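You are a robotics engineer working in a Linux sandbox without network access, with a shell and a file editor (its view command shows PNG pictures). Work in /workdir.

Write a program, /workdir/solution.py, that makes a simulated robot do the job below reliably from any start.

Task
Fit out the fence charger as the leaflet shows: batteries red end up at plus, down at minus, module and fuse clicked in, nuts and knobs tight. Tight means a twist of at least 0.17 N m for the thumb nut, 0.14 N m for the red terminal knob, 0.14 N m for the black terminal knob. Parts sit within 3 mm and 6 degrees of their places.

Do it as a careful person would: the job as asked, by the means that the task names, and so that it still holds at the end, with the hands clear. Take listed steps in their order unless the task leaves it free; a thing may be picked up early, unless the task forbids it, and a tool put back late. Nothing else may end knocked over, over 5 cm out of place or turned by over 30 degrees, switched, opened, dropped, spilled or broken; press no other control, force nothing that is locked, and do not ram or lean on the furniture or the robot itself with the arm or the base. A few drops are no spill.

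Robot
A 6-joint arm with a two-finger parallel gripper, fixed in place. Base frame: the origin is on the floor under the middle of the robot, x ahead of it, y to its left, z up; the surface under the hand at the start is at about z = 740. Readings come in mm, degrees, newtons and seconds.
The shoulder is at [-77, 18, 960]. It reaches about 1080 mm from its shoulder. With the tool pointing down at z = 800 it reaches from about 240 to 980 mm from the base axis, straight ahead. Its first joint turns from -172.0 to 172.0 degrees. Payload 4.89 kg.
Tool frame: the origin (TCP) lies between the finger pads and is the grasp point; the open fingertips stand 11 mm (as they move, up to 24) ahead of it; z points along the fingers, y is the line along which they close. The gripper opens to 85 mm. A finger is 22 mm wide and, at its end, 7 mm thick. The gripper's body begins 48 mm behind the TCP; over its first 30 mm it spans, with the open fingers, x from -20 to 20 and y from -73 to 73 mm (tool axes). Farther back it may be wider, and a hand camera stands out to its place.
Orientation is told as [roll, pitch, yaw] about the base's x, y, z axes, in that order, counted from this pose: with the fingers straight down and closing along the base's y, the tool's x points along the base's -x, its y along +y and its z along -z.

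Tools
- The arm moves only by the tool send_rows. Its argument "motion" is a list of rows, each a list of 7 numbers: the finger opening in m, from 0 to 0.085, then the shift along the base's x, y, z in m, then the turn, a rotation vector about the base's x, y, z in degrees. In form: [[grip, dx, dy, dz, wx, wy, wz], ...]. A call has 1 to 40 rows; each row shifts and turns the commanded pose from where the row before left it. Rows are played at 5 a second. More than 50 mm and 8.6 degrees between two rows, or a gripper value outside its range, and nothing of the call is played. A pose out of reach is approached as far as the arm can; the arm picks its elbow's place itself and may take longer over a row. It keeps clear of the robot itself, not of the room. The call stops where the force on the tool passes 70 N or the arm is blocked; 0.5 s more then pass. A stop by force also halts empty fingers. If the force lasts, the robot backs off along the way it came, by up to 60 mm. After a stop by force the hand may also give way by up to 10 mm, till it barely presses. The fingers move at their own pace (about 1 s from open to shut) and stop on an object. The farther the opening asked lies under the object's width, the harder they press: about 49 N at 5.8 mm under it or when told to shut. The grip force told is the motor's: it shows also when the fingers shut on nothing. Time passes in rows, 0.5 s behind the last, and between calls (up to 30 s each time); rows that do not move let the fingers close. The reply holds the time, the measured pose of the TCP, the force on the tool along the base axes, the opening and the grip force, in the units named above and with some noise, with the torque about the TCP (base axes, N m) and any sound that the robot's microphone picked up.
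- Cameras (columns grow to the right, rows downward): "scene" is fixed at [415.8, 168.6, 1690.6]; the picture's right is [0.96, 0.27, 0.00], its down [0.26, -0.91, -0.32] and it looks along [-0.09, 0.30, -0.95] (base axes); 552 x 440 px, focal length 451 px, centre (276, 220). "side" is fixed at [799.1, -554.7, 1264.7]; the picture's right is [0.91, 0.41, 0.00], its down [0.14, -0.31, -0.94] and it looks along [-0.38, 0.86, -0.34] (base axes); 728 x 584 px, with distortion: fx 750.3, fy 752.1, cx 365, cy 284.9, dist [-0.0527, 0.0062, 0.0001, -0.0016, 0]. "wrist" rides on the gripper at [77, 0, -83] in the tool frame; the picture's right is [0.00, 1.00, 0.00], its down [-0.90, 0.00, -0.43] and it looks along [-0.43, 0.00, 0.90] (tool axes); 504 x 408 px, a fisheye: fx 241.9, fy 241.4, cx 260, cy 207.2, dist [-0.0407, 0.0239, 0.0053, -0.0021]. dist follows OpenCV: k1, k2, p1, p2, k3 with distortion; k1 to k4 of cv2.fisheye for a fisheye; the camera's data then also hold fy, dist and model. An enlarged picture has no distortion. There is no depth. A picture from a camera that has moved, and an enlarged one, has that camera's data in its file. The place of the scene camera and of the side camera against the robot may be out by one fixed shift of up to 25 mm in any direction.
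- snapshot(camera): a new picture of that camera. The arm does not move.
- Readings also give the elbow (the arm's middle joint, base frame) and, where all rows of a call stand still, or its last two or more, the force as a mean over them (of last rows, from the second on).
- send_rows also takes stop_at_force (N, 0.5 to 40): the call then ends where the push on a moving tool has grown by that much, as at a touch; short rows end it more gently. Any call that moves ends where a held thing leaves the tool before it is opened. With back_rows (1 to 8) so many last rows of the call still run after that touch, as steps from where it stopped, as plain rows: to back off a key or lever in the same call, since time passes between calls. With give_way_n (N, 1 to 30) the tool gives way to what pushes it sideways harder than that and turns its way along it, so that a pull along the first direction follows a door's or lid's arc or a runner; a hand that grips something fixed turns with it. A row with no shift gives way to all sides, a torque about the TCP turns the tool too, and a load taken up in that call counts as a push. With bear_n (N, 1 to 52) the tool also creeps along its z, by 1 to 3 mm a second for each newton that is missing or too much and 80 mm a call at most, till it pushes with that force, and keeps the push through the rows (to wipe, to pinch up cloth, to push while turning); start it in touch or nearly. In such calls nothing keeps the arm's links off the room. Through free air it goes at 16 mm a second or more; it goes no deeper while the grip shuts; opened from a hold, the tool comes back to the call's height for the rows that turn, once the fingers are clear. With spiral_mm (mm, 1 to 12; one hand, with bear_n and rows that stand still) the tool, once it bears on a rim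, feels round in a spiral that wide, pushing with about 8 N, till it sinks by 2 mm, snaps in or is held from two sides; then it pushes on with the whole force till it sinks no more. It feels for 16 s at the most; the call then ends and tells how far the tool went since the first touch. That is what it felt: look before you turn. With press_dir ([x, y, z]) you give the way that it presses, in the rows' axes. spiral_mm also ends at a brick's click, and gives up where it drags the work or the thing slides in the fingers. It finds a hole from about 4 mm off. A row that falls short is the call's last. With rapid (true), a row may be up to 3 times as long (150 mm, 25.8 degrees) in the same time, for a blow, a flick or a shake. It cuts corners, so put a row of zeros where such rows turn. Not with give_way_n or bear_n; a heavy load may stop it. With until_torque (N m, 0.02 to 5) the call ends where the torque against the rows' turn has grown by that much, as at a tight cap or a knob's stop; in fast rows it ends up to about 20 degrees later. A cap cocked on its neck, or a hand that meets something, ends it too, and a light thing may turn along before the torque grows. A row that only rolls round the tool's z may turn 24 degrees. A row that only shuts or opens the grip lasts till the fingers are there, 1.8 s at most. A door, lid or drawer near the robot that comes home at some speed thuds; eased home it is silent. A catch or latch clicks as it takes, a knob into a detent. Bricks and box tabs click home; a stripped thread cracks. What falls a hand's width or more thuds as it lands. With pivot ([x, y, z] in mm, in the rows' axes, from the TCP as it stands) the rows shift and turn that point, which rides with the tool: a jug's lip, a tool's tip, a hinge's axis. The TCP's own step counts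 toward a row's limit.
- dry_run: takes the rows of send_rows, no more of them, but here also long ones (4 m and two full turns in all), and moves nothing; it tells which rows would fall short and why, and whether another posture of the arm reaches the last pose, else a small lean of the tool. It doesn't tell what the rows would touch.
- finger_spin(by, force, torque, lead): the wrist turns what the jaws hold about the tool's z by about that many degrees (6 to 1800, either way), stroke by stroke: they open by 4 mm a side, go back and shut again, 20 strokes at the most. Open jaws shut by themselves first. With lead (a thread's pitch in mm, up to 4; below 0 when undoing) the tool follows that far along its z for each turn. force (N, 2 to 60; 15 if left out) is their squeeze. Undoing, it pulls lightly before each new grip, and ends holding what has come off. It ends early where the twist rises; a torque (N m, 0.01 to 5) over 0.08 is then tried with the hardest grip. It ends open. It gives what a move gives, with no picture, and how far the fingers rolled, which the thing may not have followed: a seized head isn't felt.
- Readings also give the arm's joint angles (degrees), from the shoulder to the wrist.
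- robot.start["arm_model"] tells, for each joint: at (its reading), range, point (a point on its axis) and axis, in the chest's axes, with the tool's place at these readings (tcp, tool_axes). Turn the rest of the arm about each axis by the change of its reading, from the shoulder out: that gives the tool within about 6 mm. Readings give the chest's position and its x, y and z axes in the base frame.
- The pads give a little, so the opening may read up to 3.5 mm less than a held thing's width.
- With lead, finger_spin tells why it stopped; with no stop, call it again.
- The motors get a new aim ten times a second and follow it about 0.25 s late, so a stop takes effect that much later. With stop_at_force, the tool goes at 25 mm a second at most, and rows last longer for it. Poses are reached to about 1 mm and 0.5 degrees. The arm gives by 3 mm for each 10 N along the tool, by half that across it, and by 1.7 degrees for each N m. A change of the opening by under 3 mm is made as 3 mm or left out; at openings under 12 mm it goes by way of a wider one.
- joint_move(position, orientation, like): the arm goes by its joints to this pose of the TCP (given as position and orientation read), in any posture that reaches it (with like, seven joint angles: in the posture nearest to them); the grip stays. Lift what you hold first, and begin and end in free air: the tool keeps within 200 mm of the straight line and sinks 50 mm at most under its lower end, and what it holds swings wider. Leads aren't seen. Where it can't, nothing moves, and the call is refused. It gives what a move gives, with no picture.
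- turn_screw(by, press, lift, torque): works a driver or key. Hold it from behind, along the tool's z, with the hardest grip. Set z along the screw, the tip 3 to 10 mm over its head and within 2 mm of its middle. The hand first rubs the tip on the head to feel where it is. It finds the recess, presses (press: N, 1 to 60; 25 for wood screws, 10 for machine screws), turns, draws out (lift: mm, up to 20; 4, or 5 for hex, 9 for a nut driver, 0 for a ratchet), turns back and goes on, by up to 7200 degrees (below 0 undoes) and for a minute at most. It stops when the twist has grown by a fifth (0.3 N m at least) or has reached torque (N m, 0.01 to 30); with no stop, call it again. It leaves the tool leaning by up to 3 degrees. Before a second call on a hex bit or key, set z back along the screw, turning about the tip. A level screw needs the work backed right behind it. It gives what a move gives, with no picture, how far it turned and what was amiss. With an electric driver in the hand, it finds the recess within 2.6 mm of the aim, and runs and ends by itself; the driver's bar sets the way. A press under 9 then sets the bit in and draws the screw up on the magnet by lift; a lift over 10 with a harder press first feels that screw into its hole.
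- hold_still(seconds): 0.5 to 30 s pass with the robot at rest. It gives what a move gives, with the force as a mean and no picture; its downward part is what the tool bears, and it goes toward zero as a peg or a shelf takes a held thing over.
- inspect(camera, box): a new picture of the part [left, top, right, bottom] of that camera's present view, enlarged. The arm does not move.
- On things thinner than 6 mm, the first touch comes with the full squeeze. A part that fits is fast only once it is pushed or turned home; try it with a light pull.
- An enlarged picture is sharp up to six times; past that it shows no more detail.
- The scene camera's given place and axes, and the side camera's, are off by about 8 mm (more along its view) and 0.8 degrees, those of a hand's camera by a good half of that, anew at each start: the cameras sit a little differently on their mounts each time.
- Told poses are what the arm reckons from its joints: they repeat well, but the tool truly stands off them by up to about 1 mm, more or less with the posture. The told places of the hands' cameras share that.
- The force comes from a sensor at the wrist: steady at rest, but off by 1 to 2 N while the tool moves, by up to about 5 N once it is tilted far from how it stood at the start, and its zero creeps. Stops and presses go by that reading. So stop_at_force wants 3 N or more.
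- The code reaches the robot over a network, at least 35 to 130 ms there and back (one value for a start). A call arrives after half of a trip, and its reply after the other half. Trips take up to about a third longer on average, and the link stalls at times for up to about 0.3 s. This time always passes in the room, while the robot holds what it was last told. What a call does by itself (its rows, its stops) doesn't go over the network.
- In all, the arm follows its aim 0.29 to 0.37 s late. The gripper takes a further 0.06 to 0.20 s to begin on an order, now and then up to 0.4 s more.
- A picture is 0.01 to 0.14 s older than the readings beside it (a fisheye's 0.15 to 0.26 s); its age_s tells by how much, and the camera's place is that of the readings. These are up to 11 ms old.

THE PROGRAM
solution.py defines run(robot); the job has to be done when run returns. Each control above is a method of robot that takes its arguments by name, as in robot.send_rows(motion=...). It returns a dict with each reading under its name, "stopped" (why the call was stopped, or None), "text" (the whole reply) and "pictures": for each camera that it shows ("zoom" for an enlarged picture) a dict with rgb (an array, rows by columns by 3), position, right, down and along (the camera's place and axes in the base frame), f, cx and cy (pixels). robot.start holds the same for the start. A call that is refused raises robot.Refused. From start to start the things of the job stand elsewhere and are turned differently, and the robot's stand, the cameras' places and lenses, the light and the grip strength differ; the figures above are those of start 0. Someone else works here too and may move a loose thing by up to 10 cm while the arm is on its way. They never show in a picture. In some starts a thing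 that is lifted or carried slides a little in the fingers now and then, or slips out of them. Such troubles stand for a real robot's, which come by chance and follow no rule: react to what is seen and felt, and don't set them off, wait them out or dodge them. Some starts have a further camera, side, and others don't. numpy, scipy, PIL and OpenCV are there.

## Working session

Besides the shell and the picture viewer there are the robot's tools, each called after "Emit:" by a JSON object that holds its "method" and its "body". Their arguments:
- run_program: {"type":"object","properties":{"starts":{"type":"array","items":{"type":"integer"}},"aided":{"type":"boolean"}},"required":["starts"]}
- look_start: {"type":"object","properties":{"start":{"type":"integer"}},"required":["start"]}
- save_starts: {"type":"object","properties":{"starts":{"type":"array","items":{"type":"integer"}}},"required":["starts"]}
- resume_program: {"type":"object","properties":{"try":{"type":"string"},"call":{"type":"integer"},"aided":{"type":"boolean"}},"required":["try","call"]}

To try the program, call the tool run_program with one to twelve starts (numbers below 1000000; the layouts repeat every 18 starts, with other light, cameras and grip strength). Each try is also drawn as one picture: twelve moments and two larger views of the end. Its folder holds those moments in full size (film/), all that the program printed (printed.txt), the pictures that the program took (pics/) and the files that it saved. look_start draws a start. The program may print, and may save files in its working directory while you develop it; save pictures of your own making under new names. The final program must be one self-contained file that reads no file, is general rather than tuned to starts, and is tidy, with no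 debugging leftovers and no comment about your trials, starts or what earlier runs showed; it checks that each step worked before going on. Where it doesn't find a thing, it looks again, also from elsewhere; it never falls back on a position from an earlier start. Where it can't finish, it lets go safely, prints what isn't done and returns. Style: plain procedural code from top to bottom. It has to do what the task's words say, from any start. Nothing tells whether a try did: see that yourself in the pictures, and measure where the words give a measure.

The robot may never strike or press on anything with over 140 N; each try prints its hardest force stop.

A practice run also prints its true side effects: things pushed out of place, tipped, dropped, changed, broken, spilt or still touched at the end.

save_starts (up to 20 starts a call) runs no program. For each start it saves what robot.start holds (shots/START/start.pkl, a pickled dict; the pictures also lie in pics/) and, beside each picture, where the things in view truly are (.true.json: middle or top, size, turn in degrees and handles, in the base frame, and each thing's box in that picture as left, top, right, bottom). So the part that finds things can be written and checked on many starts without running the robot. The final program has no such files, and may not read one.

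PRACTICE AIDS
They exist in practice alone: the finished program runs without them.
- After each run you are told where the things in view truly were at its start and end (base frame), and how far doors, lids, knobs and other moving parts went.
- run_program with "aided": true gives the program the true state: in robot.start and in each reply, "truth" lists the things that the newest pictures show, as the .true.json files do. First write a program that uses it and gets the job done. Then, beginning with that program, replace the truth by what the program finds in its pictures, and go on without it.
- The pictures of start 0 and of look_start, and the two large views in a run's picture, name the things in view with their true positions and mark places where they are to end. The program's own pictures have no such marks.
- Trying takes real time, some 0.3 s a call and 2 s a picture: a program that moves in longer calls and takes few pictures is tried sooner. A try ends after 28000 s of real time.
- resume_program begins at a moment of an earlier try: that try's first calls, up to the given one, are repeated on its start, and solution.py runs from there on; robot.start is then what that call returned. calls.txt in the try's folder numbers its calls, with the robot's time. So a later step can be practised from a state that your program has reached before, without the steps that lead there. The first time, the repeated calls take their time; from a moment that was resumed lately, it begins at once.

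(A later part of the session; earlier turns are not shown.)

```bash
cd /workdir; cat geo.py; cat geo2.py; cat mont.py; cat runs/008_start19/truth.json | head -c 3000; ls runs/008_start19 runs/008_start19/pics
```

```text
from lib0 import *
from scipy.optimize import least_squares
L = pickle.load(open('runs/003_start0/log.pkl','rb'))
def camof(pic, m):
    M = np.array([pic['right'], pic['down'], pic['along']]); u,_,vt = np.linalg.svd(M); M = u@vt
    return dict(C=pic['position'] + M.T@m[:3], M=Rot.from_rotvec(m[3:], degrees=True).as_matrix()@M, f=pic['f'], c=np.array([pic['cx'],pic['cy']]))
def proj(cam, P):
    c = (P-cam['C'])@cam['M'].T; return cam['f']*c[:,:2]/c[:,2:]+cam['c']
def circle(x,y,r,n=24):
    a = np.linspace(0,2*np.pi,n,endpoint=False); N = np.c_[np.cos(a),np.sin(a),0*a]
    return np.array([x,y,0])+r*N, N
def rect(x,y,hx,hy,n=6):
    P=[];N=[]
    for t in np.linspace(-.75,.75,n):
        for s in (-1,1):
            P+= [[x+s*hx,y+t*hy,0],[x+t*hx,y+s*hy,0]]; N+=[[s,0,0],[0,s,0]]
    return np.array(P,float),np.array(N,float)
names='hx0 hp my mr rx ry bx by dr ox oy ohx ohy ow yx yy yhx yhy yw'.split()
g0=np.array([-60,47,54,7, 66,-38,123,-38,17, 118,32,25,18,1.4, 63,32,18,8,1.4])
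def model(g):
    d=dict(zip(names,g)); F=[]
    for i in (-1,0,1):
        for s in (-1,1): F.append(circle(d['hx0']+i*d['hp'], s*d['my'], d['mr'],16))
    F.append(circle(d['rx'],d['ry'],d['dr'])); F.append(circle(d['bx'],d['by'],d['dr']))
    for k in 'oy':
        F.append(rect(d[k+'x'],d[k+'y'],d[k+'hx'],d[k+'hy']))
        P,N=rect(d[k+'x'],d[k+'y'],d[k+'hx']-d[k+'w'],d[k+'hy']-d[k+'w']); F.append((P,-N))
    F.append(rect(0,0,150,62,14))
    P=np.vstack([f[0] for f in F]); N=np.vstack([f[1] for f in F]); N[-56:]*=-1
    return P,N
def green(rgb):
    I=rgb.astype(np.float32); return np.clip((I[...,1]-np.maximum(I[...,0],I[...,2]))/(I[...,1]+10)/0.2,0,1)
def find(rgb,u,n,rng,fine):
    s=np.arange(-rng,rng+.01,.5); X=(u[:,None]+s[None,:,None]*n[:,None]).astype(np.float32)
    G=cv2.remap(green(rgb),X[...,0],X[...,1],cv2.INTER_LINEAR,borderMode=cv2.BORDER_REPLICATE)
    if fine:
        I=cv2.remap(rgb.astype(np.float32),X[...,0],X[...,1],cv2.INTER_LINEAR,borderMode=cv2.BORDER_REPLICATE)
        D=np.linalg.norm(I[:,2:]-I[:,:-2],axis=2)/100*((G[:,-1]-G[:,0])>.4)[:,None]
    else: D=(G[:,2:]-G[:,:-2])
    D=D*np.exp(-.5*(s[1:-1]/rng/1.2)**2)
    k=np.clip(D.argmax(1),1,D.shape[1]-2); i=np.arange(len(u))
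    a,b,c=D[i,k-1],D[i,k],D[i,k+1]
    off=np.clip(.5*(a-c)/np.minimum(a-2*b+c,-1e-6),-1,1)
    return s[1:-1][k]+.5*off, (b>.06)&(u>3).all(1)&(u<500).all(1)
V=L[:13]
def unpack(x): return x[:6], rz(x[9]), x[6:9], x[10:10+len(g0)]
x=np.r_[np.zeros(6),393,506,785,-46,g0]
def fit(x,V,rng,fine,free):
    m,R,t,g=unpack(x); P,N=model(g); obs=[]
    for v in V:
        cam=camof(v['pic'],m); u=proj(cam,P@R.T+t); T=np.cross([0,0,1],N); tv=proj(cam,(P+T)@R.T+t)-u
        n=np.c_[tv[:,1],-tv[:,0]]; n/=np.linalg.norm(n,axis=1)[:,None]; n*=np.sign(((proj(cam,(P+N)@R.T+t)-u)*n).sum(1))[:,None]
        s,ok=find(v['pic']['rgb'],u,n,rng,fine)
        ok[-56:]&=((P[-56:]@R.T+t-cam['C'])*(N[-56:]@R.T)).sum(1)<0
        obs.append((u+s[:,None]*n,n,ok))
    def res(y,split=False):
        z=x.copy(); z[free]=y; m,R,t,g=unpack(z); P,N=model(g)
        r=[((proj(camof(v['pic'],m),P@R.T+t)-q)*n).sum(1)[ok] for v,(q,n,ok) in zip(V,obs)]
        return r if split else np.concatenate(r)
    o=least_squares(res,x[free],loss='cauchy',f_scale=max(.5,rng/6)); x=x.copy(); x[free]=o.x
    print(rng,len(o.fun),[round(float(np.median(abs(r))),2) for r in res(o.x,True)])
    return x
if __name__=='__main__':
    for rng in (14,10,8,6,5): x=fit(x,V[:9],rng,False,np.arange(10))
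    for rng in (6,5,4): x=fit(x,V,rng,False,np.arange(len(x)))
    for rng in (3,2.5,2.5): x=fit(x,V,rng,True,np.arange(len(x)))
    print(x[:10].round(2)); print(dict(zip(names,x[10:].round(2).tolist()))); np.save('x0.npy',x)
    for v in V:
        y=fit(x,[v],2.5,True,np.array([6,7,8,9])); print((y-x)[6:10].round(2))
from geo import *
from PIL import Image, ImageDraw
x=np.load('x0.npy'); m,R,t,g=unpack(x)
def rectify(v,O,ex,ey,xr,yr,s=8,step=10):
    cam=camof(v['pic'],m); X,Y=np.meshgrid(np.arange(xr[0],xr[1],1/s),np.arange(yr[1],yr[0],-1/s))
    u=proj(cam,O+X.reshape(-1,1)*ex+Y.reshape(-1,1)*ey).reshape(*X.shape,2).astype(np.float32)
    im=Image.fromarray(cv2.remap(v['pic']['rgb'],u[...,0],u[...,1],cv2.INTER_CUBIC)); d=ImageDraw.Draw(im,'RGBA')
    for a in range(int(np.ceil(xr[0]/step))*step,int(xr[1]),step):
        d.line([((a-xr[0])*s,0),((a-xr[0])*s,im.height)],fill=(0,255,255,70)); d.text(((a-xr[0])*s+2,2),str(a),fill='white')
    for a in range(int(np.ceil(yr[0]/step))*step,int(yr[1]),step):
        d.line([(0,(yr[1]-a)*s),(im.width,(yr[1]-a)*s)],fill=(0,255,255,70)); d.text((2,(yr[1]-a)*s+2),str(a),fill='white')
    return im
def tri(obs):
    A=np.zeros((3,3));b=np.zeros(3)
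    for v,u in obs:
        c=camof(v['pic'],m); d=c['M'].T@np.r_[(np.array(u)-c['c'])/c['f'],1]; d/=np.linalg.norm(d); Q=np.eye(3)-np.outer(d,d); A+=Q;b+=Q@c['C']
    return np.linalg.solve(A,b)
if __name__=='__main__':
    a=rectify(L[10],t,R[:,0],R[:,1],(-155,30),(-66,66),6); b=rectify(L[9],t,R[:,0],R[:,1],(30,155),(-66,66),6)
    M=Image.new('RGB',(a.width+b.width,a.height)); M.paste(a,(0,0)); M.paste(b,(a.width,0)); M.save('v/a.png')
    k=504/480
    for nm,o in dict(black=[(9,(165,100)),(11,(161,158))],red=[(9,(373,102)),(11,(386,160))],post1=[(0,(219,241)),(12,(33,310)),(2,(226,271))],post2=[(0,(439,244)),(12,(452,311)),(2,(398,116))]).items():
        print(nm,((tri([(L[i],np.array(u)*k) for i,u in o])-t)@R).round(1))
import sys
from PIL import Image, ImageDraw
def mont(files,out,cols=3,w=640,h=None):
    ims=[Image.open(f).convert('RGB') for f in files]
    h=h or int(max(im.height*w/im.width for im in ims))
    rows=(len(ims)+cols-1)//cols
    M=Image.new('RGB',(cols*w,rows*h))
    for k,im in enumerate(ims):
        s=min(w/im.width,h/im.height)
        im=im.resize((int(im.width*s),int(im.height*s)),Image.LANCZOS)
        ImageDraw.Draw(im).text((3,3),files[k].split('/')[-1],fill=(255,255,0))
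        M.paste(im,((k%cols)*w,(k//cols)*h))
    M.save(out)
if __name__=='__main__':
    mont(sys.argv[4:],sys.argv[1],int(sys.argv[2]),int(sys.argv[3]))
[{"name": "fence charger case", "centre": [282.0, 615.0, 785.0], "size": [300.0, 124.0, 90.0], "yaw": 122.0, "tilt": 0, "foot_top_z": [740.0, 830.0]}, {"name": "battery", "centre": [8.0, 819.0, 762.0], "size": [33.0, 33.0, 62.0], "yaw": -45.0, "tilt": 90, "foot_top_z": [745.0, 780.0]}, {"name": "battery", "centre": [47.0, 778.0, 762.0], "size": [33.0, 33.0, 62.0], "yaw": -45.0, "tilt": 90, "foot_top_z": [745.0, 780.0]}, {"name": "battery", "centre": [86.0, 739.0, 762.0], "size": [33.0, 33.0, 62.0], "yaw": -45.0, "tilt": 90, "foot_top_z": [745.0, 780.0]}, {"name": "battery", "centre": [73.0, 884.0, 762.0], "size": [33.0, 33.0, 62.0], "yaw": -45.0, "tilt": 90, "foot_top_z": [745.0, 780.0]}, {"name": "battery", "centre": [113.0, 844.0, 762.0], "size": [33.0, 33.0, 62.0], "yaw": -45.0, "tilt": 90, "foot_top_z": [745.0, 780.0]}, {"name": "battery", "centre": [151.0, 804.0, 762.0], "size": [33.0, 33.0, 62.0], "yaw": -45.0, "tilt": 90, "foot_top_z": [745.0, 780.0]}, {"name": "battery cover", "centre": [579.0, 353.0, 761.0], "size": [172.0, 92.0, 43.0], "yaw": -98.0, "tilt": 0, "foot_top_z": [740.0, 783.0]}, {"name": "thumb nut", "centre": [151.0, 488.0, 747.0], "size": [24.0, 24.0, 14.0], "yaw": -83.0, "tilt": 0, "foot_top_z": [740.0, 754.0]}, {"name": "thumb nut", "centre": [182.0, 451.0, 747.0], "size": [24.0, 24.0, 14.0], "yaw": -44.0, "tilt": 0, "foot_top_z": [740.0, 754.0]}, {"name": "red terminal knob", "centre": [239.0, 457.0, 751.0], "size": [25.0, 25.0, 22.0], "yaw": 20.0, "tilt": 0, "foot_top_z": [740.0, 762.0]}, {"name": "black terminal knob", "centre": [342.0, 404.0, 751.0], "size": [25.0, 25.0, 22.0], "yaw": -21.0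, "tilt": 0, "foot_top_z": [740.0, 762.0]}, {"name": "pulse module", "centre": [504.0, 562.0, 755.0], "size": [44.0, 30.0, 48.0], "yaw": -136.0, "tilt": 90, "foot_top_z": [740.0, 770.0]}, {"name": "blade fuse", "centre": [422.0, 383.0, 744.0], "size": [29.0, 9.0, 32.0], "yaw": 56.0, "tilt": 90, "foot_top_z": [740.0, 749.0]}, {"name": "tree spindle", "centre": [668.0, 173.0, 854.0], "size": [88.0, 88.0, 220.0], "yaw": -45.0, "tilt": 0, "foot_top_z": [744.0, 964.0]}, {"name": "pillar", "centre": [746.0, 300.0, 834.0], "size": [18.0, 18.0, 177.0], "yaw": -45.0, "tilt": 0, "foot_top_z": [745.0, 922.0]}]runs/008_start19:
calls.txt
film
film.png
log.pkl
pics
printed.txt
solution.py
truth.json
truth_end.json

runs/008_start19/pics:
000_scene.json
000_scene.png
000_side.json
000_side.png
000_wrist.json
000_wrist.png
002_zoom.json
002_zoom.png
005_zoom.json
005_zoom.png
008_zoom.json
008_zoom.png
010_zoom.json
010_zoom.png
013_zoom.json
013_zoom.png
015_zoom.json
015_zoom.png
017_zoom.json
017_zoom.png
019_wrist.json
019_wrist.png
021_zoom.json
021_zoom.png
023_zoom.json
023_zoom.png
026_zoom.json
026_zoom.png
028_zoom.json
028_zoom.png
030_zoom.json
030_zoom.png
033_zoom.json
033_zoom.png
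035_zoom.json
035_zoom.png
036_scene.json
036_scene.png
```

```bash
cd /workdir; python3 mont.py v/a.png 4 480 $(ls runs/008_start19/pics/0{02,05,08,10,13,15,17}_zoom.png) runs/008_start19/pics/019_wrist.png $(ls runs/008_start19/pics/0{21,23,26,28,30,33,35}_zoom.png) runs/008_start19/pics/000_scene.png
```

```text
(no output)
```

View /workdir/v/a.png

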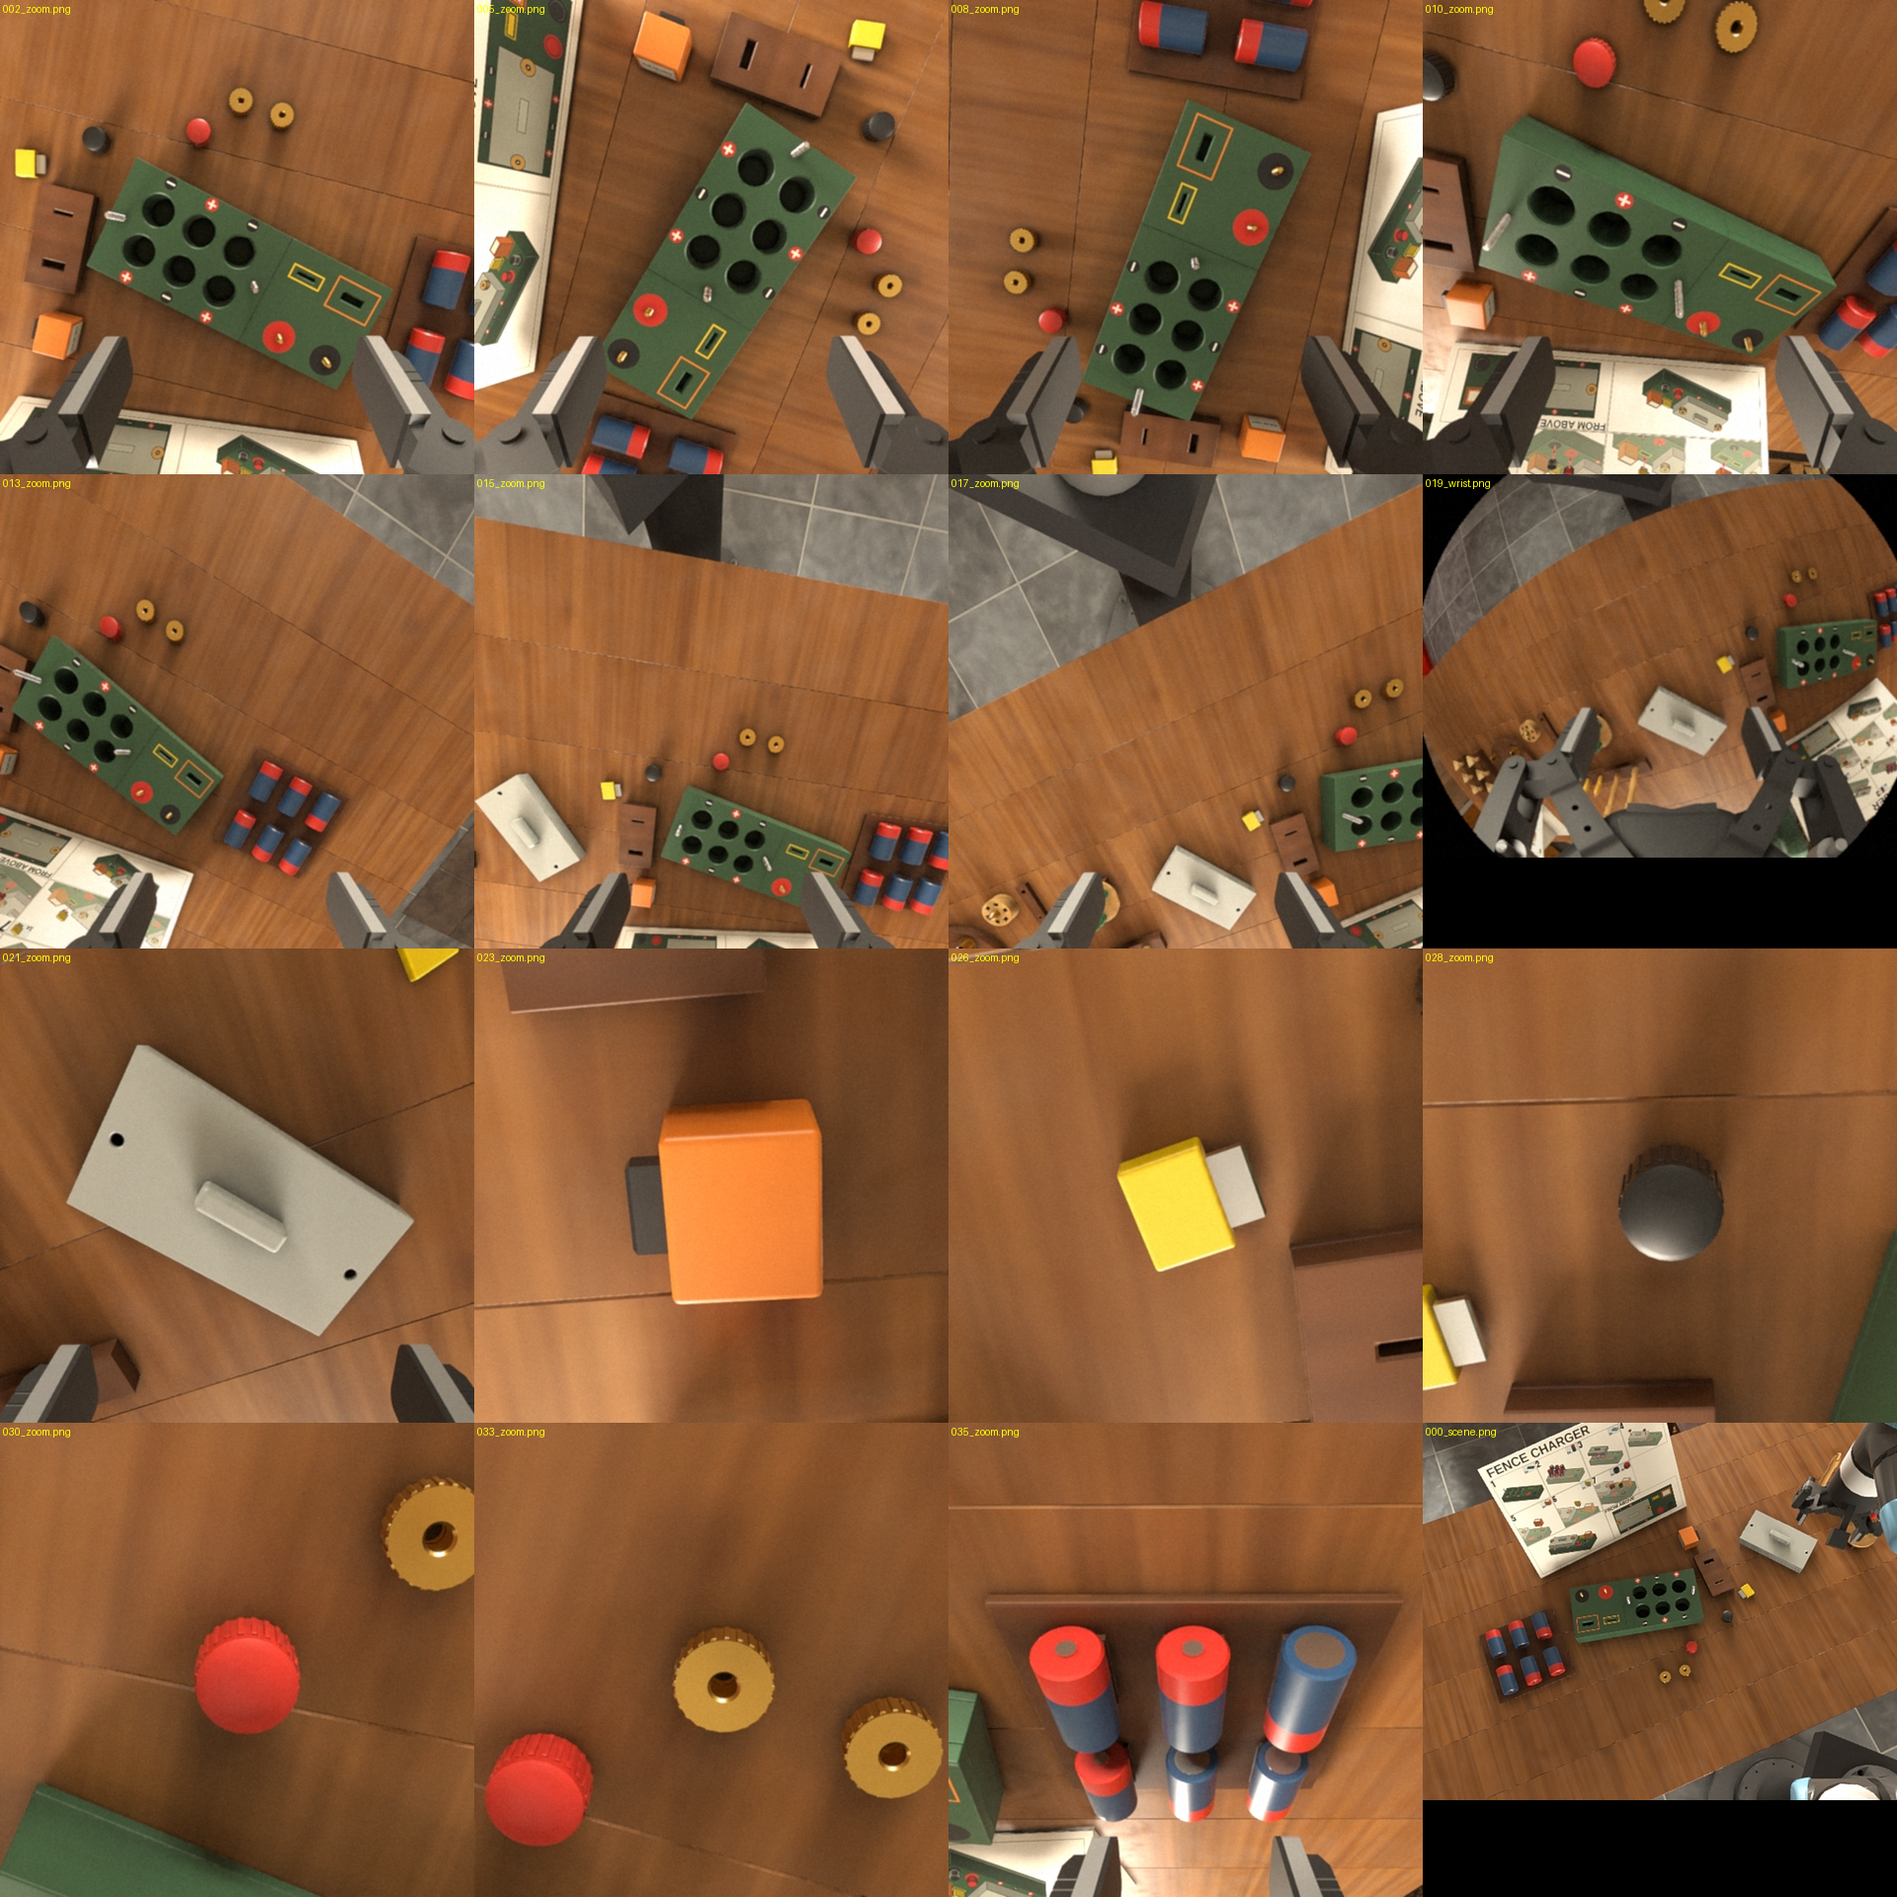

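```bash
cd /workdir; cat > show.py <<'E'
import sys,pickle,glob
from PIL import Image, ImageDraw
import numpy as np
def tiles(ims,cols,w,out):
    rows=(len(ims)+cols-1)//cols
    M=Image.new('RGB',(cols*w,rows*w))
    for k,(im,t) in enumerate(ims):
        im=Image.fromarray(im) if isinstance(im,np.ndarray) else im
        s=w/max(im.size); im=im.resize((int(im.width*s),int(im.height*s)),Image.LANCZOS); ImageDraw.Draw(im).text((3,3),t,fill=(255,255,0))
        M.paste(im,((k%cols)*w,(k//cols)*w))
    M.save(out)
if __name__=='__main__':
    ims=[]
    for s in [20,21,22,23,24,26,27,28,29,30]:
        L=pickle.load(open(f'runs/008_start{s}/log.pkl','rb'))
        for i in eval(sys.argv[1]): ims.append((L[i]['pic']['rgb'],f'{s} {L[i]["tag"]}'))
    tiles(ims,int(sys.argv[2]),int(sys.argv[3]),'v/a.png')
E
python3 show.py "[0,5]" 5 390
```

```text
(no output)
```

View /workdir/v/a.png

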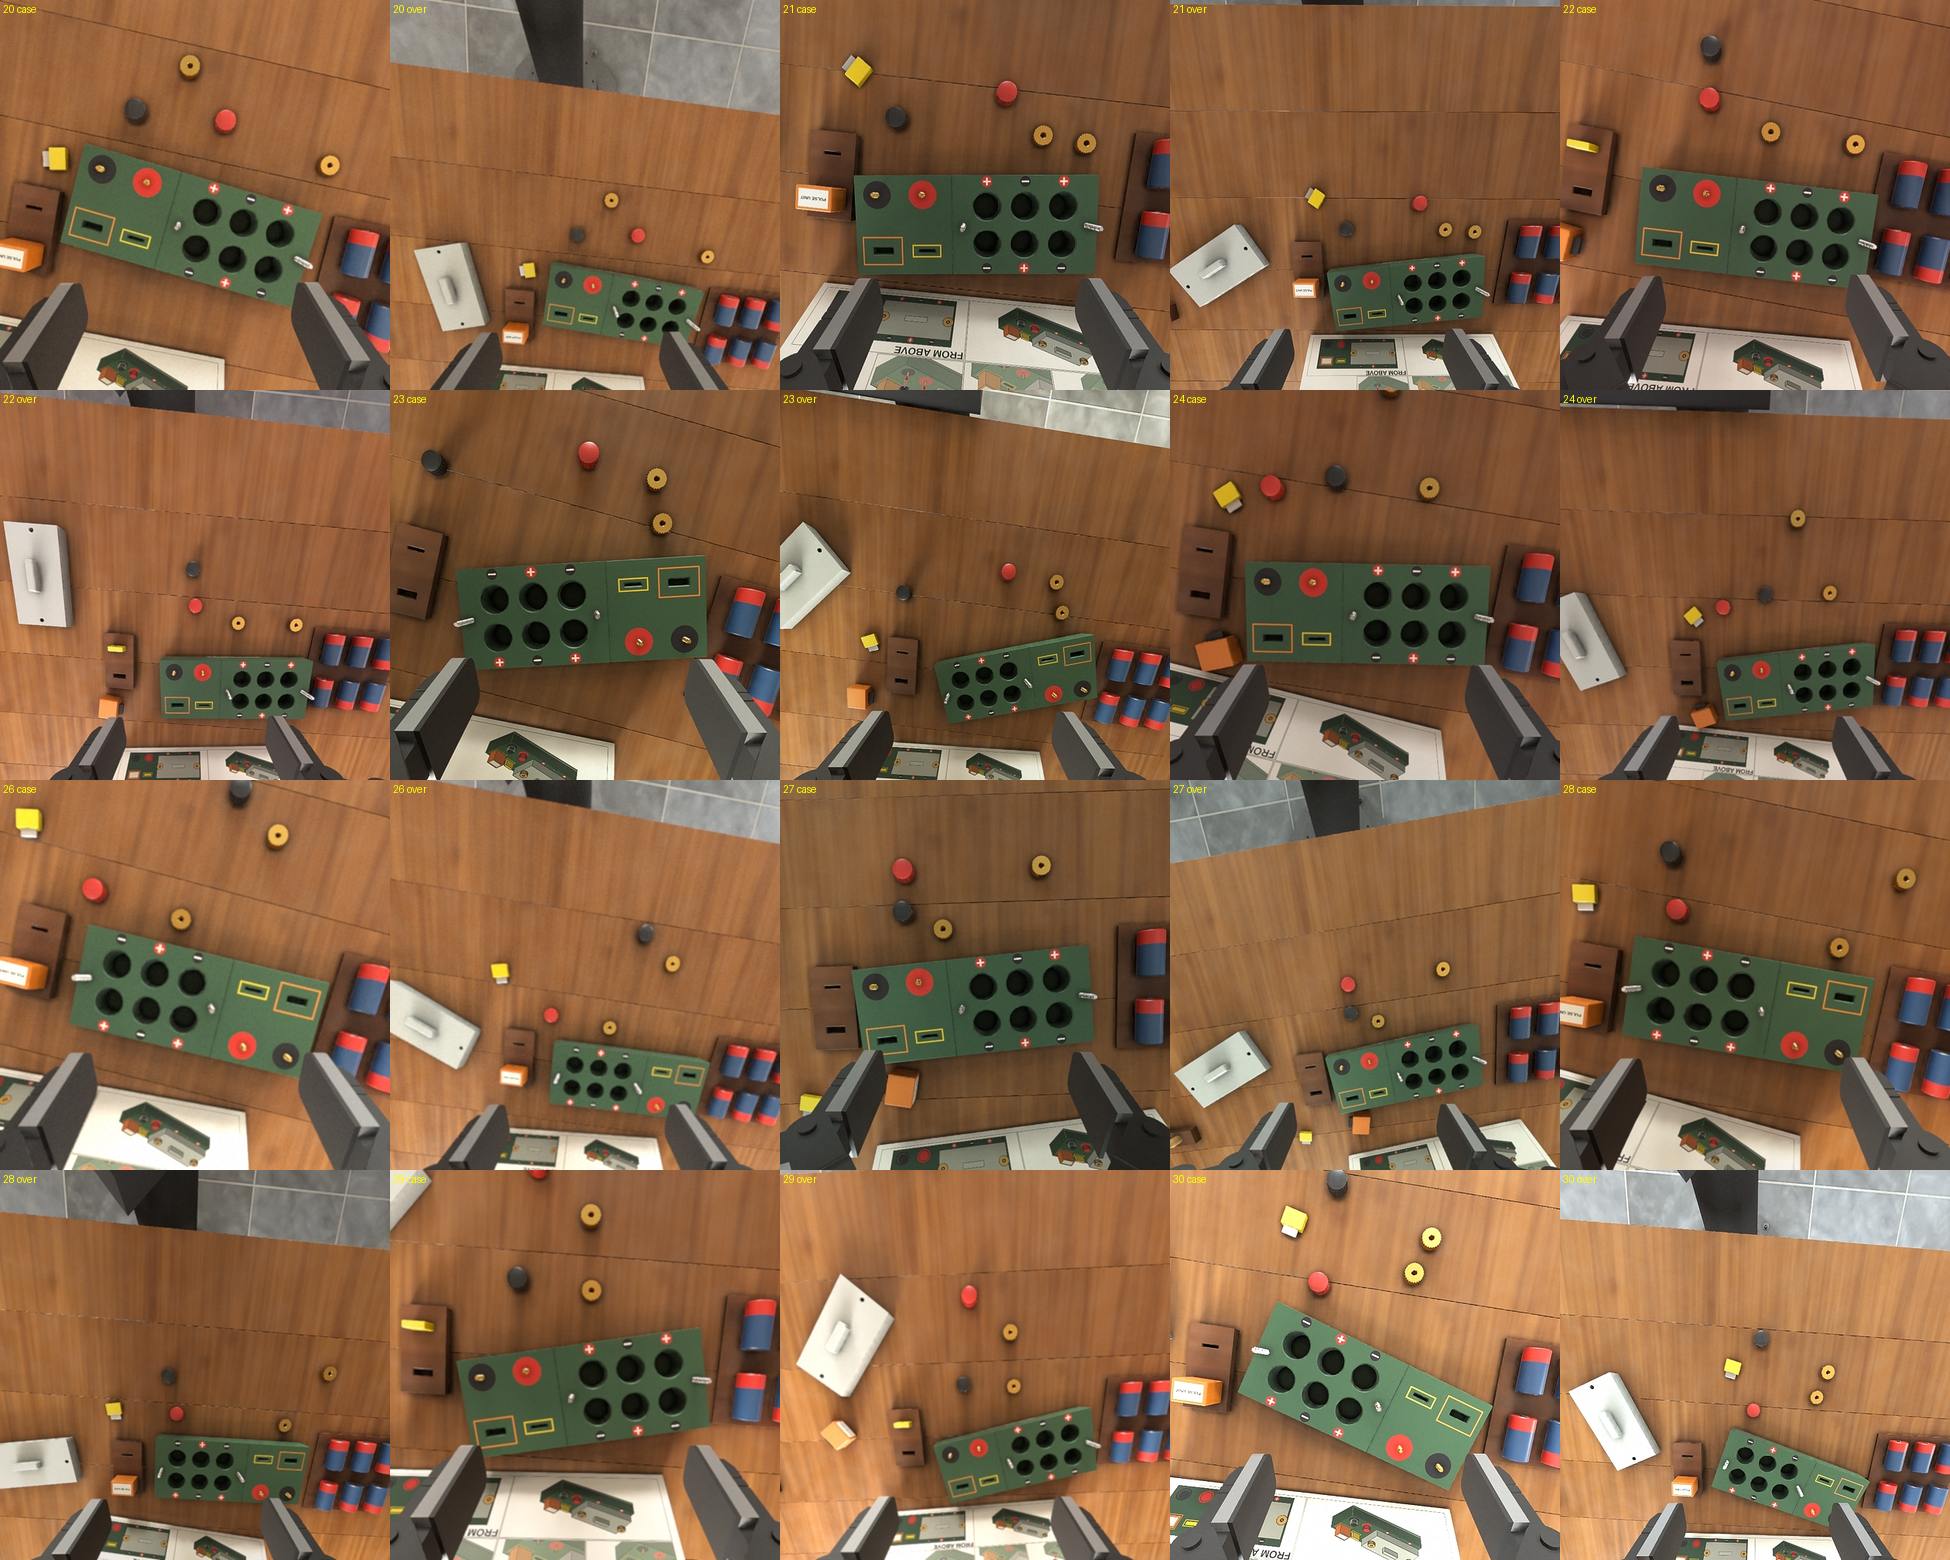

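```bash
cd /workdir; python3 show.py "[9,10,13,11]" 8 240; cat > lay.py <<'E'
import json,numpy as np
for s in range(18):
    T={}
    for cam in ('scene','side','wrist'):
        try: J=json.load(open(f'shots/{s}/pics/000_{cam}.true.json'))
        except Exception: continue
        for t in (J if isinstance(J,list) else J['things']): T[(t['name'],tuple(t['centre']))]=t
    T=list(T.values()); c=[t for t in T if t['name']=='fence charger case'][0]
    print(s,'case',c['centre'][:2],c['yaw'],*[(t['name'][-6:],[int(x) for x in t['centre']],int(t['yaw']),t['tilt']) for t in T if t['name'] in('pulse module','blade fuse','battery cover')], sorted(set(t['name'] for t in T)-{'fence charger case','pulse module','blade fuse','battery cover','battery','thumb nut','red terminal knob','black terminal knob'}))
E
python3 lay.py
```

```text
0 case [393.0, 506.0] -46.0 (' cover', [456, 234, 761], 145, 0) ('module', [548, 535, 755], 50, 90) ('e fuse', [523, 346, 762], -45, 0) []
1 case [282.0, 615.0] 122.0 (' cover', [579, 353, 761], -98, 0) ('module', [504, 562, 755], -136, 90) ('e fuse', [422, 383, 744], 56, 90) []
2 case [325.0, 657.0] -49.0 (' cover', [570, 415, 761], -120, 0) ('module', [530, 566, 770], -45, 0) ('e fuse', [431, 482, 744], -123, 90) ['tree spindle']
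3 case [397.0, 645.0] -39.0 (' cover', [632, 340, 761], -14, 0) ('module', [530, 495, 770], -45, 0) ('e fuse', [395, 386, 744], -169, 90) []
4 case [326.0, 634.0] -41.0 (' cover', [470, 230, 761], 46, 0) ('module', [560, 500, 755], 38, 90) ('e fuse', [453, 417, 762], -45, 0) []
5 case [588.0, 258.0] 108.0 (' cover', [455, -177, 761], -46, 0) ('module', [671, -57, 755], 180, 90) ('e fuse', [556, -42, 744], -66, 90) []
6 case [613.0, 201.0] -82.0 (' cover', [549, -232, 761], -160, 0) ('module', [696, 8, 755], -69, 90) ('e fuse', [491, -5, 744], -50, 90) []
7 case [394.0, 712.0] -46.0 (' cover', [583, 291, 761], 127, 0) ('module', [663, 624, 755], 21, 90) ('e fuse', [577, 445, 744], 139, 90) []
8 case [286.0, 640.0] 136.0 (' cover', [539, 318, 761], -69, 0) ('module', [460, 495, 770], -45, 0) ('e fuse', [359, 329, 744], -33, 90) []
9 case [513.0, 612.0] -41.0 (' cover', [748, 306, 761], 157, 0) ('module', [674, 614, 755], -146, 90) ('e fuse', [789, 540, 744], -56, 90) []
10 case [312.0, 578.0] 135.0 (' cover', [612, 301, 761], 144, 0) ('module', [495, 460, 770], -45, 0) ('e fuse', [410, 337, 744], -35, 90) []
11 case [419.0, 622.0] -33.0 (' cover', [479, 245, 761], -175, 0) ('module', [638, 331, 755], -100, 90) ('e fuse', [523, 417, 762], -45, 0) ['leaflet']
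12 case [360.0, 633.0] 118.0 (' cover', [546, 311, 761], -109, 0) ('module', [530, 495, 770], -45, 0) ('e fuse', [300, 388, 744], -58, 90) []
13 case [478.0, 648.0] -52.0 (' cover', [723, 307, 761], -123, 0) ('module', [627, 369, 755], -32, 90) ('e fuse', [399, 378, 744], -111, 90) []
14 case [336.0, 711.0] -38.0 (' cover', [708, 533, 761], 74, 0) ('module', [530, 566, 770], -45, 0) ('e fuse', [348, 397, 744], 12, 90) []
15 case [334.0, 616.0] -34.0 (' cover', [621, 339, 761], -177, 0) ('module', [517, 404, 755], -140, 90) ('e fuse', [441, 333, 744], -3, 90) []
16 case [459.0, 636.0] -37.0 (' cover', [625, 258, 761], 121, 0) ('module', [601, 495, 770], -45, 0) ('e fuse', [559, 452, 762], -45, 0) []
17 case [628.0, 121.0] -89.0 (' cover', [695, -210, 761], 15, 0) ('module', [625, -75, 770], -90, 0) ('e fuse', [565, -75, 762], -90, 0) ['pillar']
```

View /workdir/v/a.png

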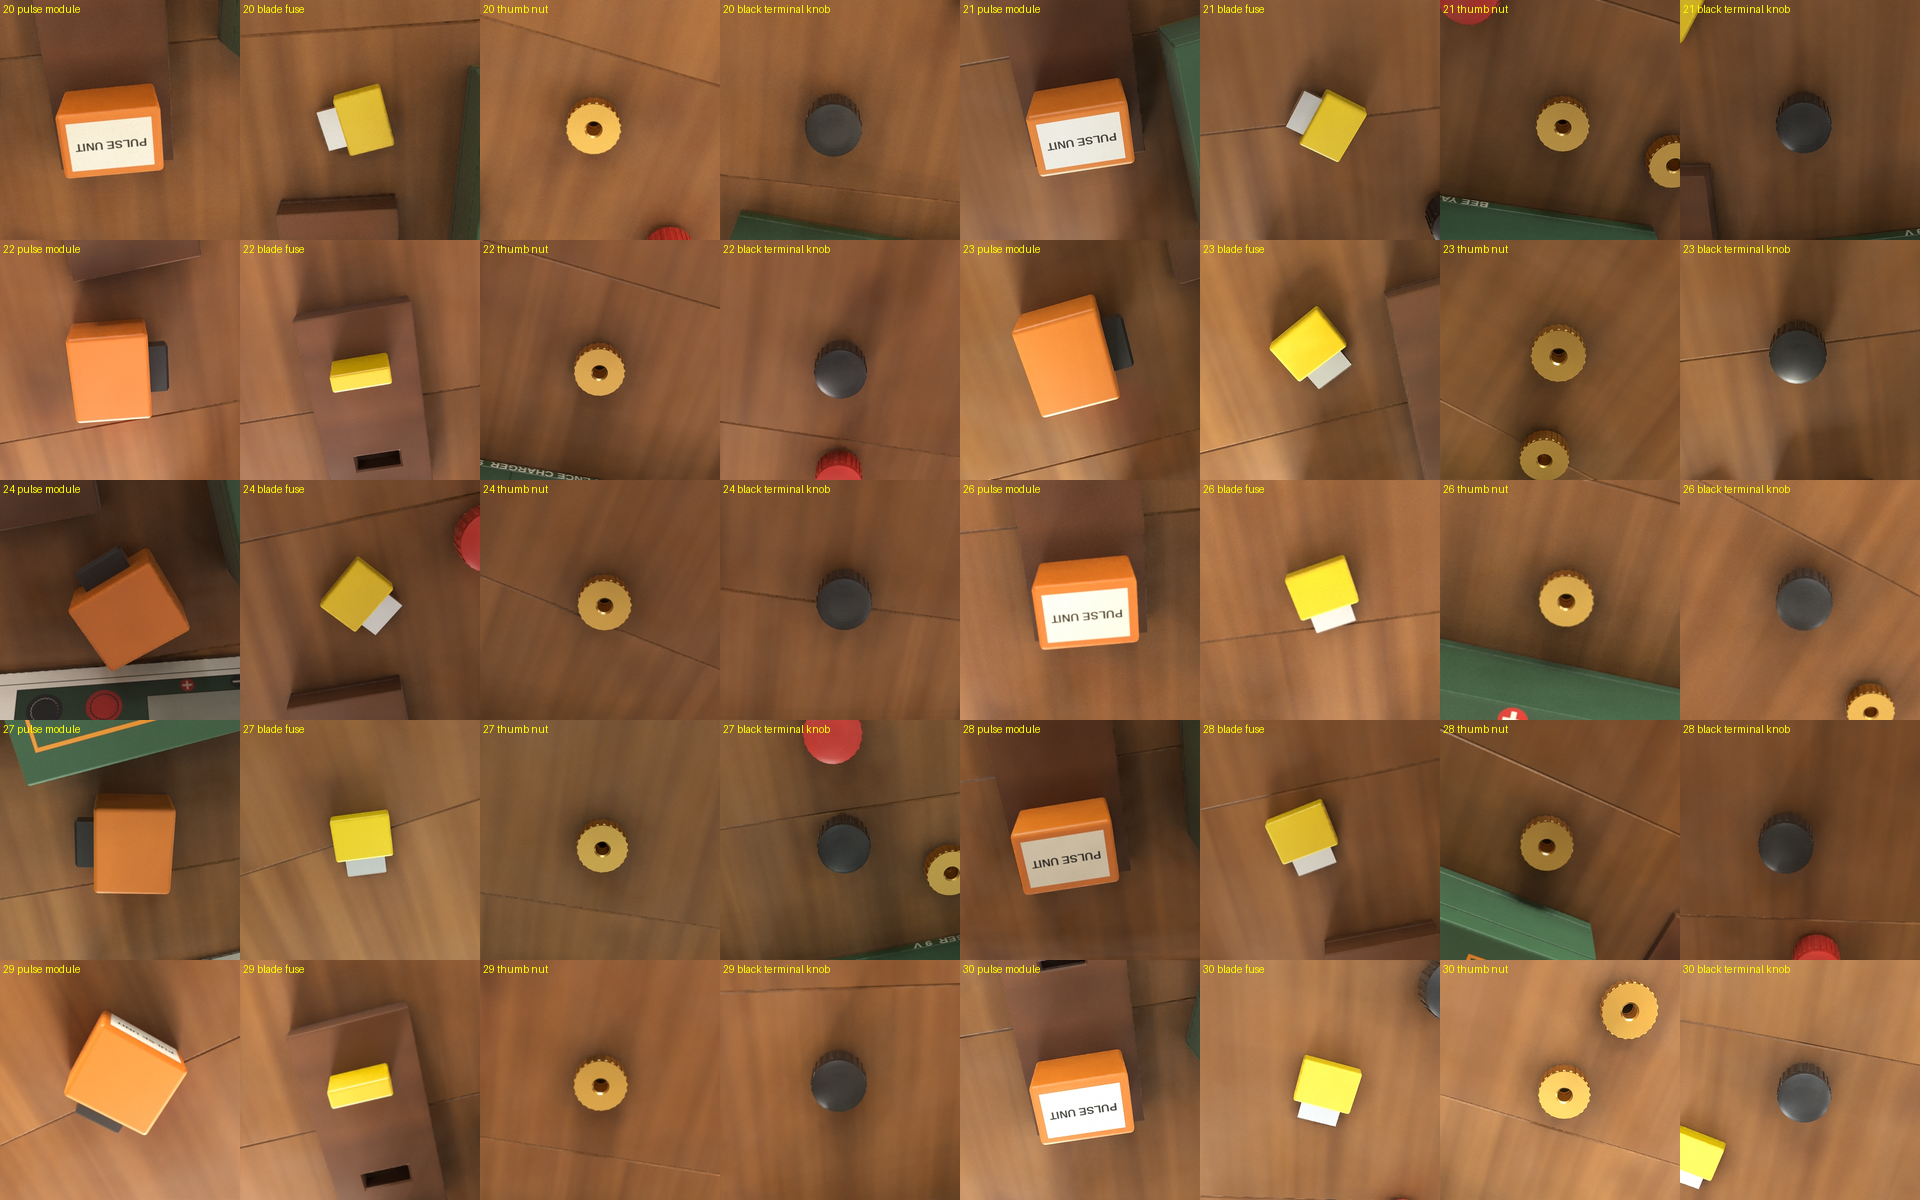

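```bash
cd /workdir; python3 - <<'E'
import numpy as np,pickle,json
from geo import names
x=np.load('x0.npy'); print(dict(zip(names,x[10:].round(2).tolist())))
st=pickle.load(open('shots/0/start.pkl','rb'))
print({k:(v if k not in('pictures','text','arm_model') else '..') for k,v in st.items()})
for c,p in st['pictures'].items(): print(c,{k:(v if k!='rgb' else v.shape) for k,v in p.items()})
print(json.dumps(st['arm_model'],default=lambda a:a.tolist()))
L=pickle.load(open('runs/008_start19/log.pkl','rb'))
print({k:(v if k!='rgb' else v.shape) for k,v in L[8]['pic'].items()})
for s in range(18):
    st=pickle.load(open(f'shots/{s}/start.pkl','rb')); w=st['pictures']['wrist']
    print(s,st['position'],st['orientation'],st['joint angles'],st['chest position'],list(st['pictures']),round(w['f'],1),w['cx'],w['cy'],w['rgb'].shape, np.round(w['position']-st['position'],1))
E
for r in 004 005 007; do python3 -c "
import pickle
L=pickle.load(open('/workdir/runs/${r}_start0/log.pkl','rb')); print('$r',[(i,l['tag']) for i,l in enumerate(L)])"; done
```

```text
{'hx0': -59.72, 'hp': 47.31, 'my': 54.19, 'mr': 6.42, 'rx': 65.7, 'ry': -37.84, 'bx': 122.31, 'by': -38.03, 'dr': 16.95, 'ox': 117.29, 'oy': 32.05, 'ohx': 25.36, 'ohy': 18.38, 'ow': 2.18, 'yx': 62.2, 'yy': 32.08, 'yhx': 18.4, 'yhy': 8.39, 'yw': 2.23}
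{'stopped': None, 'text': '..', 'clock': 0.0, 'position': [-7.2, 501.5, 1043.9], 'orientation': [0.0, 0.0, 0.0], 'wrist_force': [0.0, 0.0, 0.0], 'wrist_torque': [0.0, 0.0, 0.0], 'finger_gap': 85.3, 'grip_force': 0.1, 'joint angles': [82.3, 1.2, 0.0, 103.4, 104.6, 90.0, 82.3], 'elbow': [54.0, 10.0, 1384.7], 'chest position': [-0.2, -0.0, 960.2], 'chest axes': [[1.0, -0.0002, 0.0], [0.0002, 1.0, 0.0], [0.0, 0.0, 1.0]], 'pictures': '..', 'arm_model': '..'}
scene {'position': array([ 415.8,  168.6, 1690.6]), 'right': array([0.9615, 0.2749, 0.    ]), 'down': array([ 0.2608, -0.9122, -0.316 ]), 'along': array([-0.0869,  0.3038, -0.9488]), 'f': 451.1, 'cx': 276.0, 'cy': 220.0, 'age_s': 0.04, 'rgb': (440, 552, 3)}
wrist {'position': array([ -84.1,  502.7, 1126.6]), 'right': array([1.1e-03, 1.0e+00, 1.0e-04]), 'down': array([ 0.9026, -0.0011,  0.4305]), 'along': array([ 4.305e-01, -4.000e-04, -9.026e-01]), 'f': 241.9, 'cx': 260.0, 'cy': 207.2, 'fy': 241.4, 'dist': array([-0.0407,  0.0239,  0.0053, -0.0021]), 'model': 'fisheye', 'age_s': 0.192, 'rgb': (408, 504, 3)}
side {'position': array([ 799.1, -554.7, 1264.7]), 'right': array([0.9129, 0.4081, 0.    ]), 'down': array([ 0.1402, -0.3136, -0.9392]), 'along': array([-0.3833,  0.8574, -0.3435]), 'f': 750.3, 'cx': 365.0, 'cy': 284.9, 'fy': 752.1, 'dist': array([-0.0527,  0.0062,  0.0001, -0.0016,  0.    ]), 'model': 'radial', 'age_s': 0.077, 'rgb': (584, 728, 3)}
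{"at": [82.29, 1.2, 0.0, 103.44, 104.62, 90.01, 82.31], "range": [[-170.0, 170.0], [-95.0, 112.0], [0.0, 0.0], [2.0, 164.0], [-66.0, 273.0], [-170.0, 170.0], [-175.0, 175.0]], "point": [[60.0, 0.0, 0.0], [-76.8, 18.5, 0.0], [-76.8, 18.5, 0.0], [54.3, 9.7, 424.9], [105.1, 385.6, 325.8], [-20.7, 402.6, 325.8], [-7.3, 501.7, 225.8]], "axis": [[0.0, 0.0, 1.0], [-0.991, 0.1342, 0.0], [0.0, 0.0, 0.0], [-0.991, 0.1342, 0.0], [0.991, -0.1342, 0.0], [-0.1342, -0.991, 0.0004], [0.0001, -0.0004, -1.0]], "slides": [false, false, false, false, false, false, false], "tcp": [-7.3, 501.6, 83.8], "tool_axes": [[-1.0, 0.0003, -0.0001], [0.0003, 1.0, -0.0004], [0.0001, -0.0004, -1.0]]}
{'position': array([509.2, 322.7, 993.8]), 'right': array([-3.974e-01,  9.176e-01,  3.000e-04]), 'down': array([0.8275, 0.3582, 0.4322]), 'along': array([ 0.3965,  0.172 , -0.9018]), 'f': 469.1, 'cx': 251.8, 'cy': 335.2, 'age_s': 0.199, 'rgb': (504, 504, 3)}
0 [-7.2, 501.5, 1043.9] [0.0, 0.0, 0.0] [82.3, 1.2, 0.0, 103.4, 104.6, 90.0, 82.3] [-0.2, -0.0, 960.2] ['scene', 'wrist', 'side'] 241.9 260.0 207.2 (408, 504, 3) [-76.9   1.2  82.7]
1 [152.8, 484.2, 996.5] [0.1, 0.0, -0.1] [63.4, 1.4, 0.0, 110.5, 112.0, 90.0, 63.5] [-0.1, 0.0, 960.0] ['scene', 'wrist', 'side'] 241.9 260.0 207.2 (408, 504, 3) [-77.5   0.4  83.1]
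2 [395.2, 253.2, 1019.6] [-0.1, 0.1, -0.2] [18.5, -10.3, 0.0, 117.5, 107.2, 90.1, 18.7] [0.0, -0.0, 959.9] ['scene', 'wrist', 'side'] 241.9 260.0 207.2 (408, 504, 3) [-76.5   1.1  82.9]
3 [116.9, 520.8, 1066.7] [0.0, 0.0, 0.0] [69.0, 2.9, 0.0, 98.2, 101.2, 90.0, 68.9] [0.0, -0.1, 960.1] ['scene', 'wrist', 'side'] 241.9 260.0 207.2 (408, 504, 3) [-76.6   0.7  83.1]
4 [-180.5, 537.8, 1060.2] [-0.1, 0.1, 0.0] [100.9, 12.0, 0.0, 88.7, 100.7, 89.9, 100.9] [-0.2, -0.1, 959.9] ['scene', 'wrist', 'side'] 241.9 260.0 207.2 (408, 504, 3) [-77.1  -0.4  83.1]
5 [448.8, 212.7, 1079.9] [0.0, 0.0, 0.0] [11.1, -8.8, 0.0, 107.3, 98.5, 90.0, 11.1] [0.0, 0.1, 960.1] ['scene', 'wrist', 'side'] 241.9 260.0 207.2 (408, 504, 3) [-77.2  -0.4  82.9]
6 [318.3, 292.3, 1040.0] [0.0, 0.0, 0.0] [28.5, -15.8, 0.0, 118.6, 102.8, 90.0, 28.5] [-0.1, -0.1, 960.0] ['scene', 'wrist', 'side'] 241.9 260.0 207.2 (408, 504, 3) [-77.1   0.8  82.9]
7 [61.9, 579.0, 1085.4] [0.0, 0.0, 0.0] [76.5, 10.1, 0.0, 87.4, 97.5, 90.0, 76.5] [0.1, 0.1, 960.0] ['scene', 'wrist', 'side'] 241.9 260.0 207.2 (408, 504, 3) [-77.2  -0.9  82.7]
8 [162.0, 409.9, 1069.5] [0.0, 0.0, 0.0] [57.5, -11.7, 0.0, 111.2, 99.5, 90.0, 57.5] [0.1, 0.1, 960.1] ['scene', 'wrist', 'side'] 241.9 260.0 207.2 (408, 504, 3) [-76.4  -0.5  82.9]
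9 [465.4, 320.7, 1071.5] [0.0, 0.0, 0.0] [23.3, 1.9, 0.0, 98.6, 100.4, 90.0, 23.3] [0.1, -0.1, 960.0] ['scene', 'wrist', 'side'] 241.9 260.0 207.2 (408, 504, 3) [-76.6  -0.5  82.9]
10 [-171.1, 466.4, 1012.6] [0.0, 0.0, 0.0] [101.5, 4.4, 0.0, 104.8, 109.2, 90.0, 101.5] [-0.1, -0.1, 960.2] ['scene', 'wrist', 'side'] 241.9 260.0 207.2 (408, 504, 3) [-77.   -0.7  83. ]
11 [401.6, 472.2, 1033.5] [0.0, 0.0, -0.1] [40.8, 12.0, 0.0, 92.8, 104.8, 90.0, 40.9] [0.1, -0.0, 960.1] ['scene', 'wrist', 'side'] 241.9 260.0 207.2 (408, 504, 3) [-76.2   0.2  83.2]
12 [295.1, 351.6, 1026.8] [0.0, 0.0, 0.0] [37.7, -10.2, 0.0, 116.4, 106.2, 90.0, 37.7] [-0.1, -0.0, 959.9] ['scene', 'wrist', 'side'] 241.9 260.0 207.2 (408, 504, 3) [-76.9  -1.1  83. ]
13 [29.6, 559.5, 1088.3] [0.0, 0.1, 0.0] [79.2, 7.5, 0.0, 90.0, 97.4, 89.9, 79.3] [0.1, -0.1, 960.0] ['scene', 'wrist', 'side'] 241.9 260.0 207.2 (408, 504, 3) [-76.1   0.   83.2]
14 [63.0, 455.6, 1040.5] [0.1, 0.0, 0.0] [72.5, -5.9, 0.0, 110.7, 104.9, 90.0, 72.5] [-0.0, 0.1, 960.1] ['scene', 'wrist', 'side'] 241.9 260.0 207.2 (408, 504, 3) [-77.5   0.5  82.9]
15 [-27.3, 444.6, 1082.9] [-0.1, 0.0, 0.0] [83.9, -7.4, 0.0, 105.7, 98.2, 90.0, 83.9] [-0.0, -0.2, 960.1] ['scene', 'wrist', 'side'] 241.9 260.0 207.2 (408, 504, 3) [-76.7  -0.5  82.9]
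16 [62.4, 623.7, 1045.3] [0.0, 0.0, 0.0] [77.4, 17.1, 0.0, 84.5, 101.7, 90.0, 77.4] [-0.1, -0.1, 959.9] ['scene', 'wrist', 'side'] 241.9 260.0 207.2 (408, 504, 3) [-76.2   0.3  82.8]
17 [552.0, -97.1, 1093.8] [0.0, 0.0, 0.0] [-26.7, -0.8, 0.0, 98.0, 97.2, 90.0, -26.7] [-0.0, -0.0, 959.9] ['scene', 'wrist', 'side'] 241.9 260.0 207.2 (408, 504, 3) [-77.   -0.7  82.8]
004 [(0, 'side'), (1, 'wz'), (2, 'side'), (3, 'wz'), (4, 'side'), (5, 'wz'), (6, 'side'), (7, 'wz'), (8, 'side'), (9, 'wz'), (10, 'side')]
005 [(0, 'wz'), (1, 'wz'), (2, 'wz'), (3, 'side'), (4, 'wz'), (5, 'wz'), (6, 'side'), (7, 'side'), (8, 'wz'), (9, 'wz'), (10, 'side'), (11, 'side')]
007 [(0, 'wz'), (1, 'wz'), (2, 'side'), (3, 'wz'), (4, 'wz'), (5, 'side'), (6, 'wz'), (7, 'wz'), (8, 'side'), (9, 'wz'), (10, 'side')]
```

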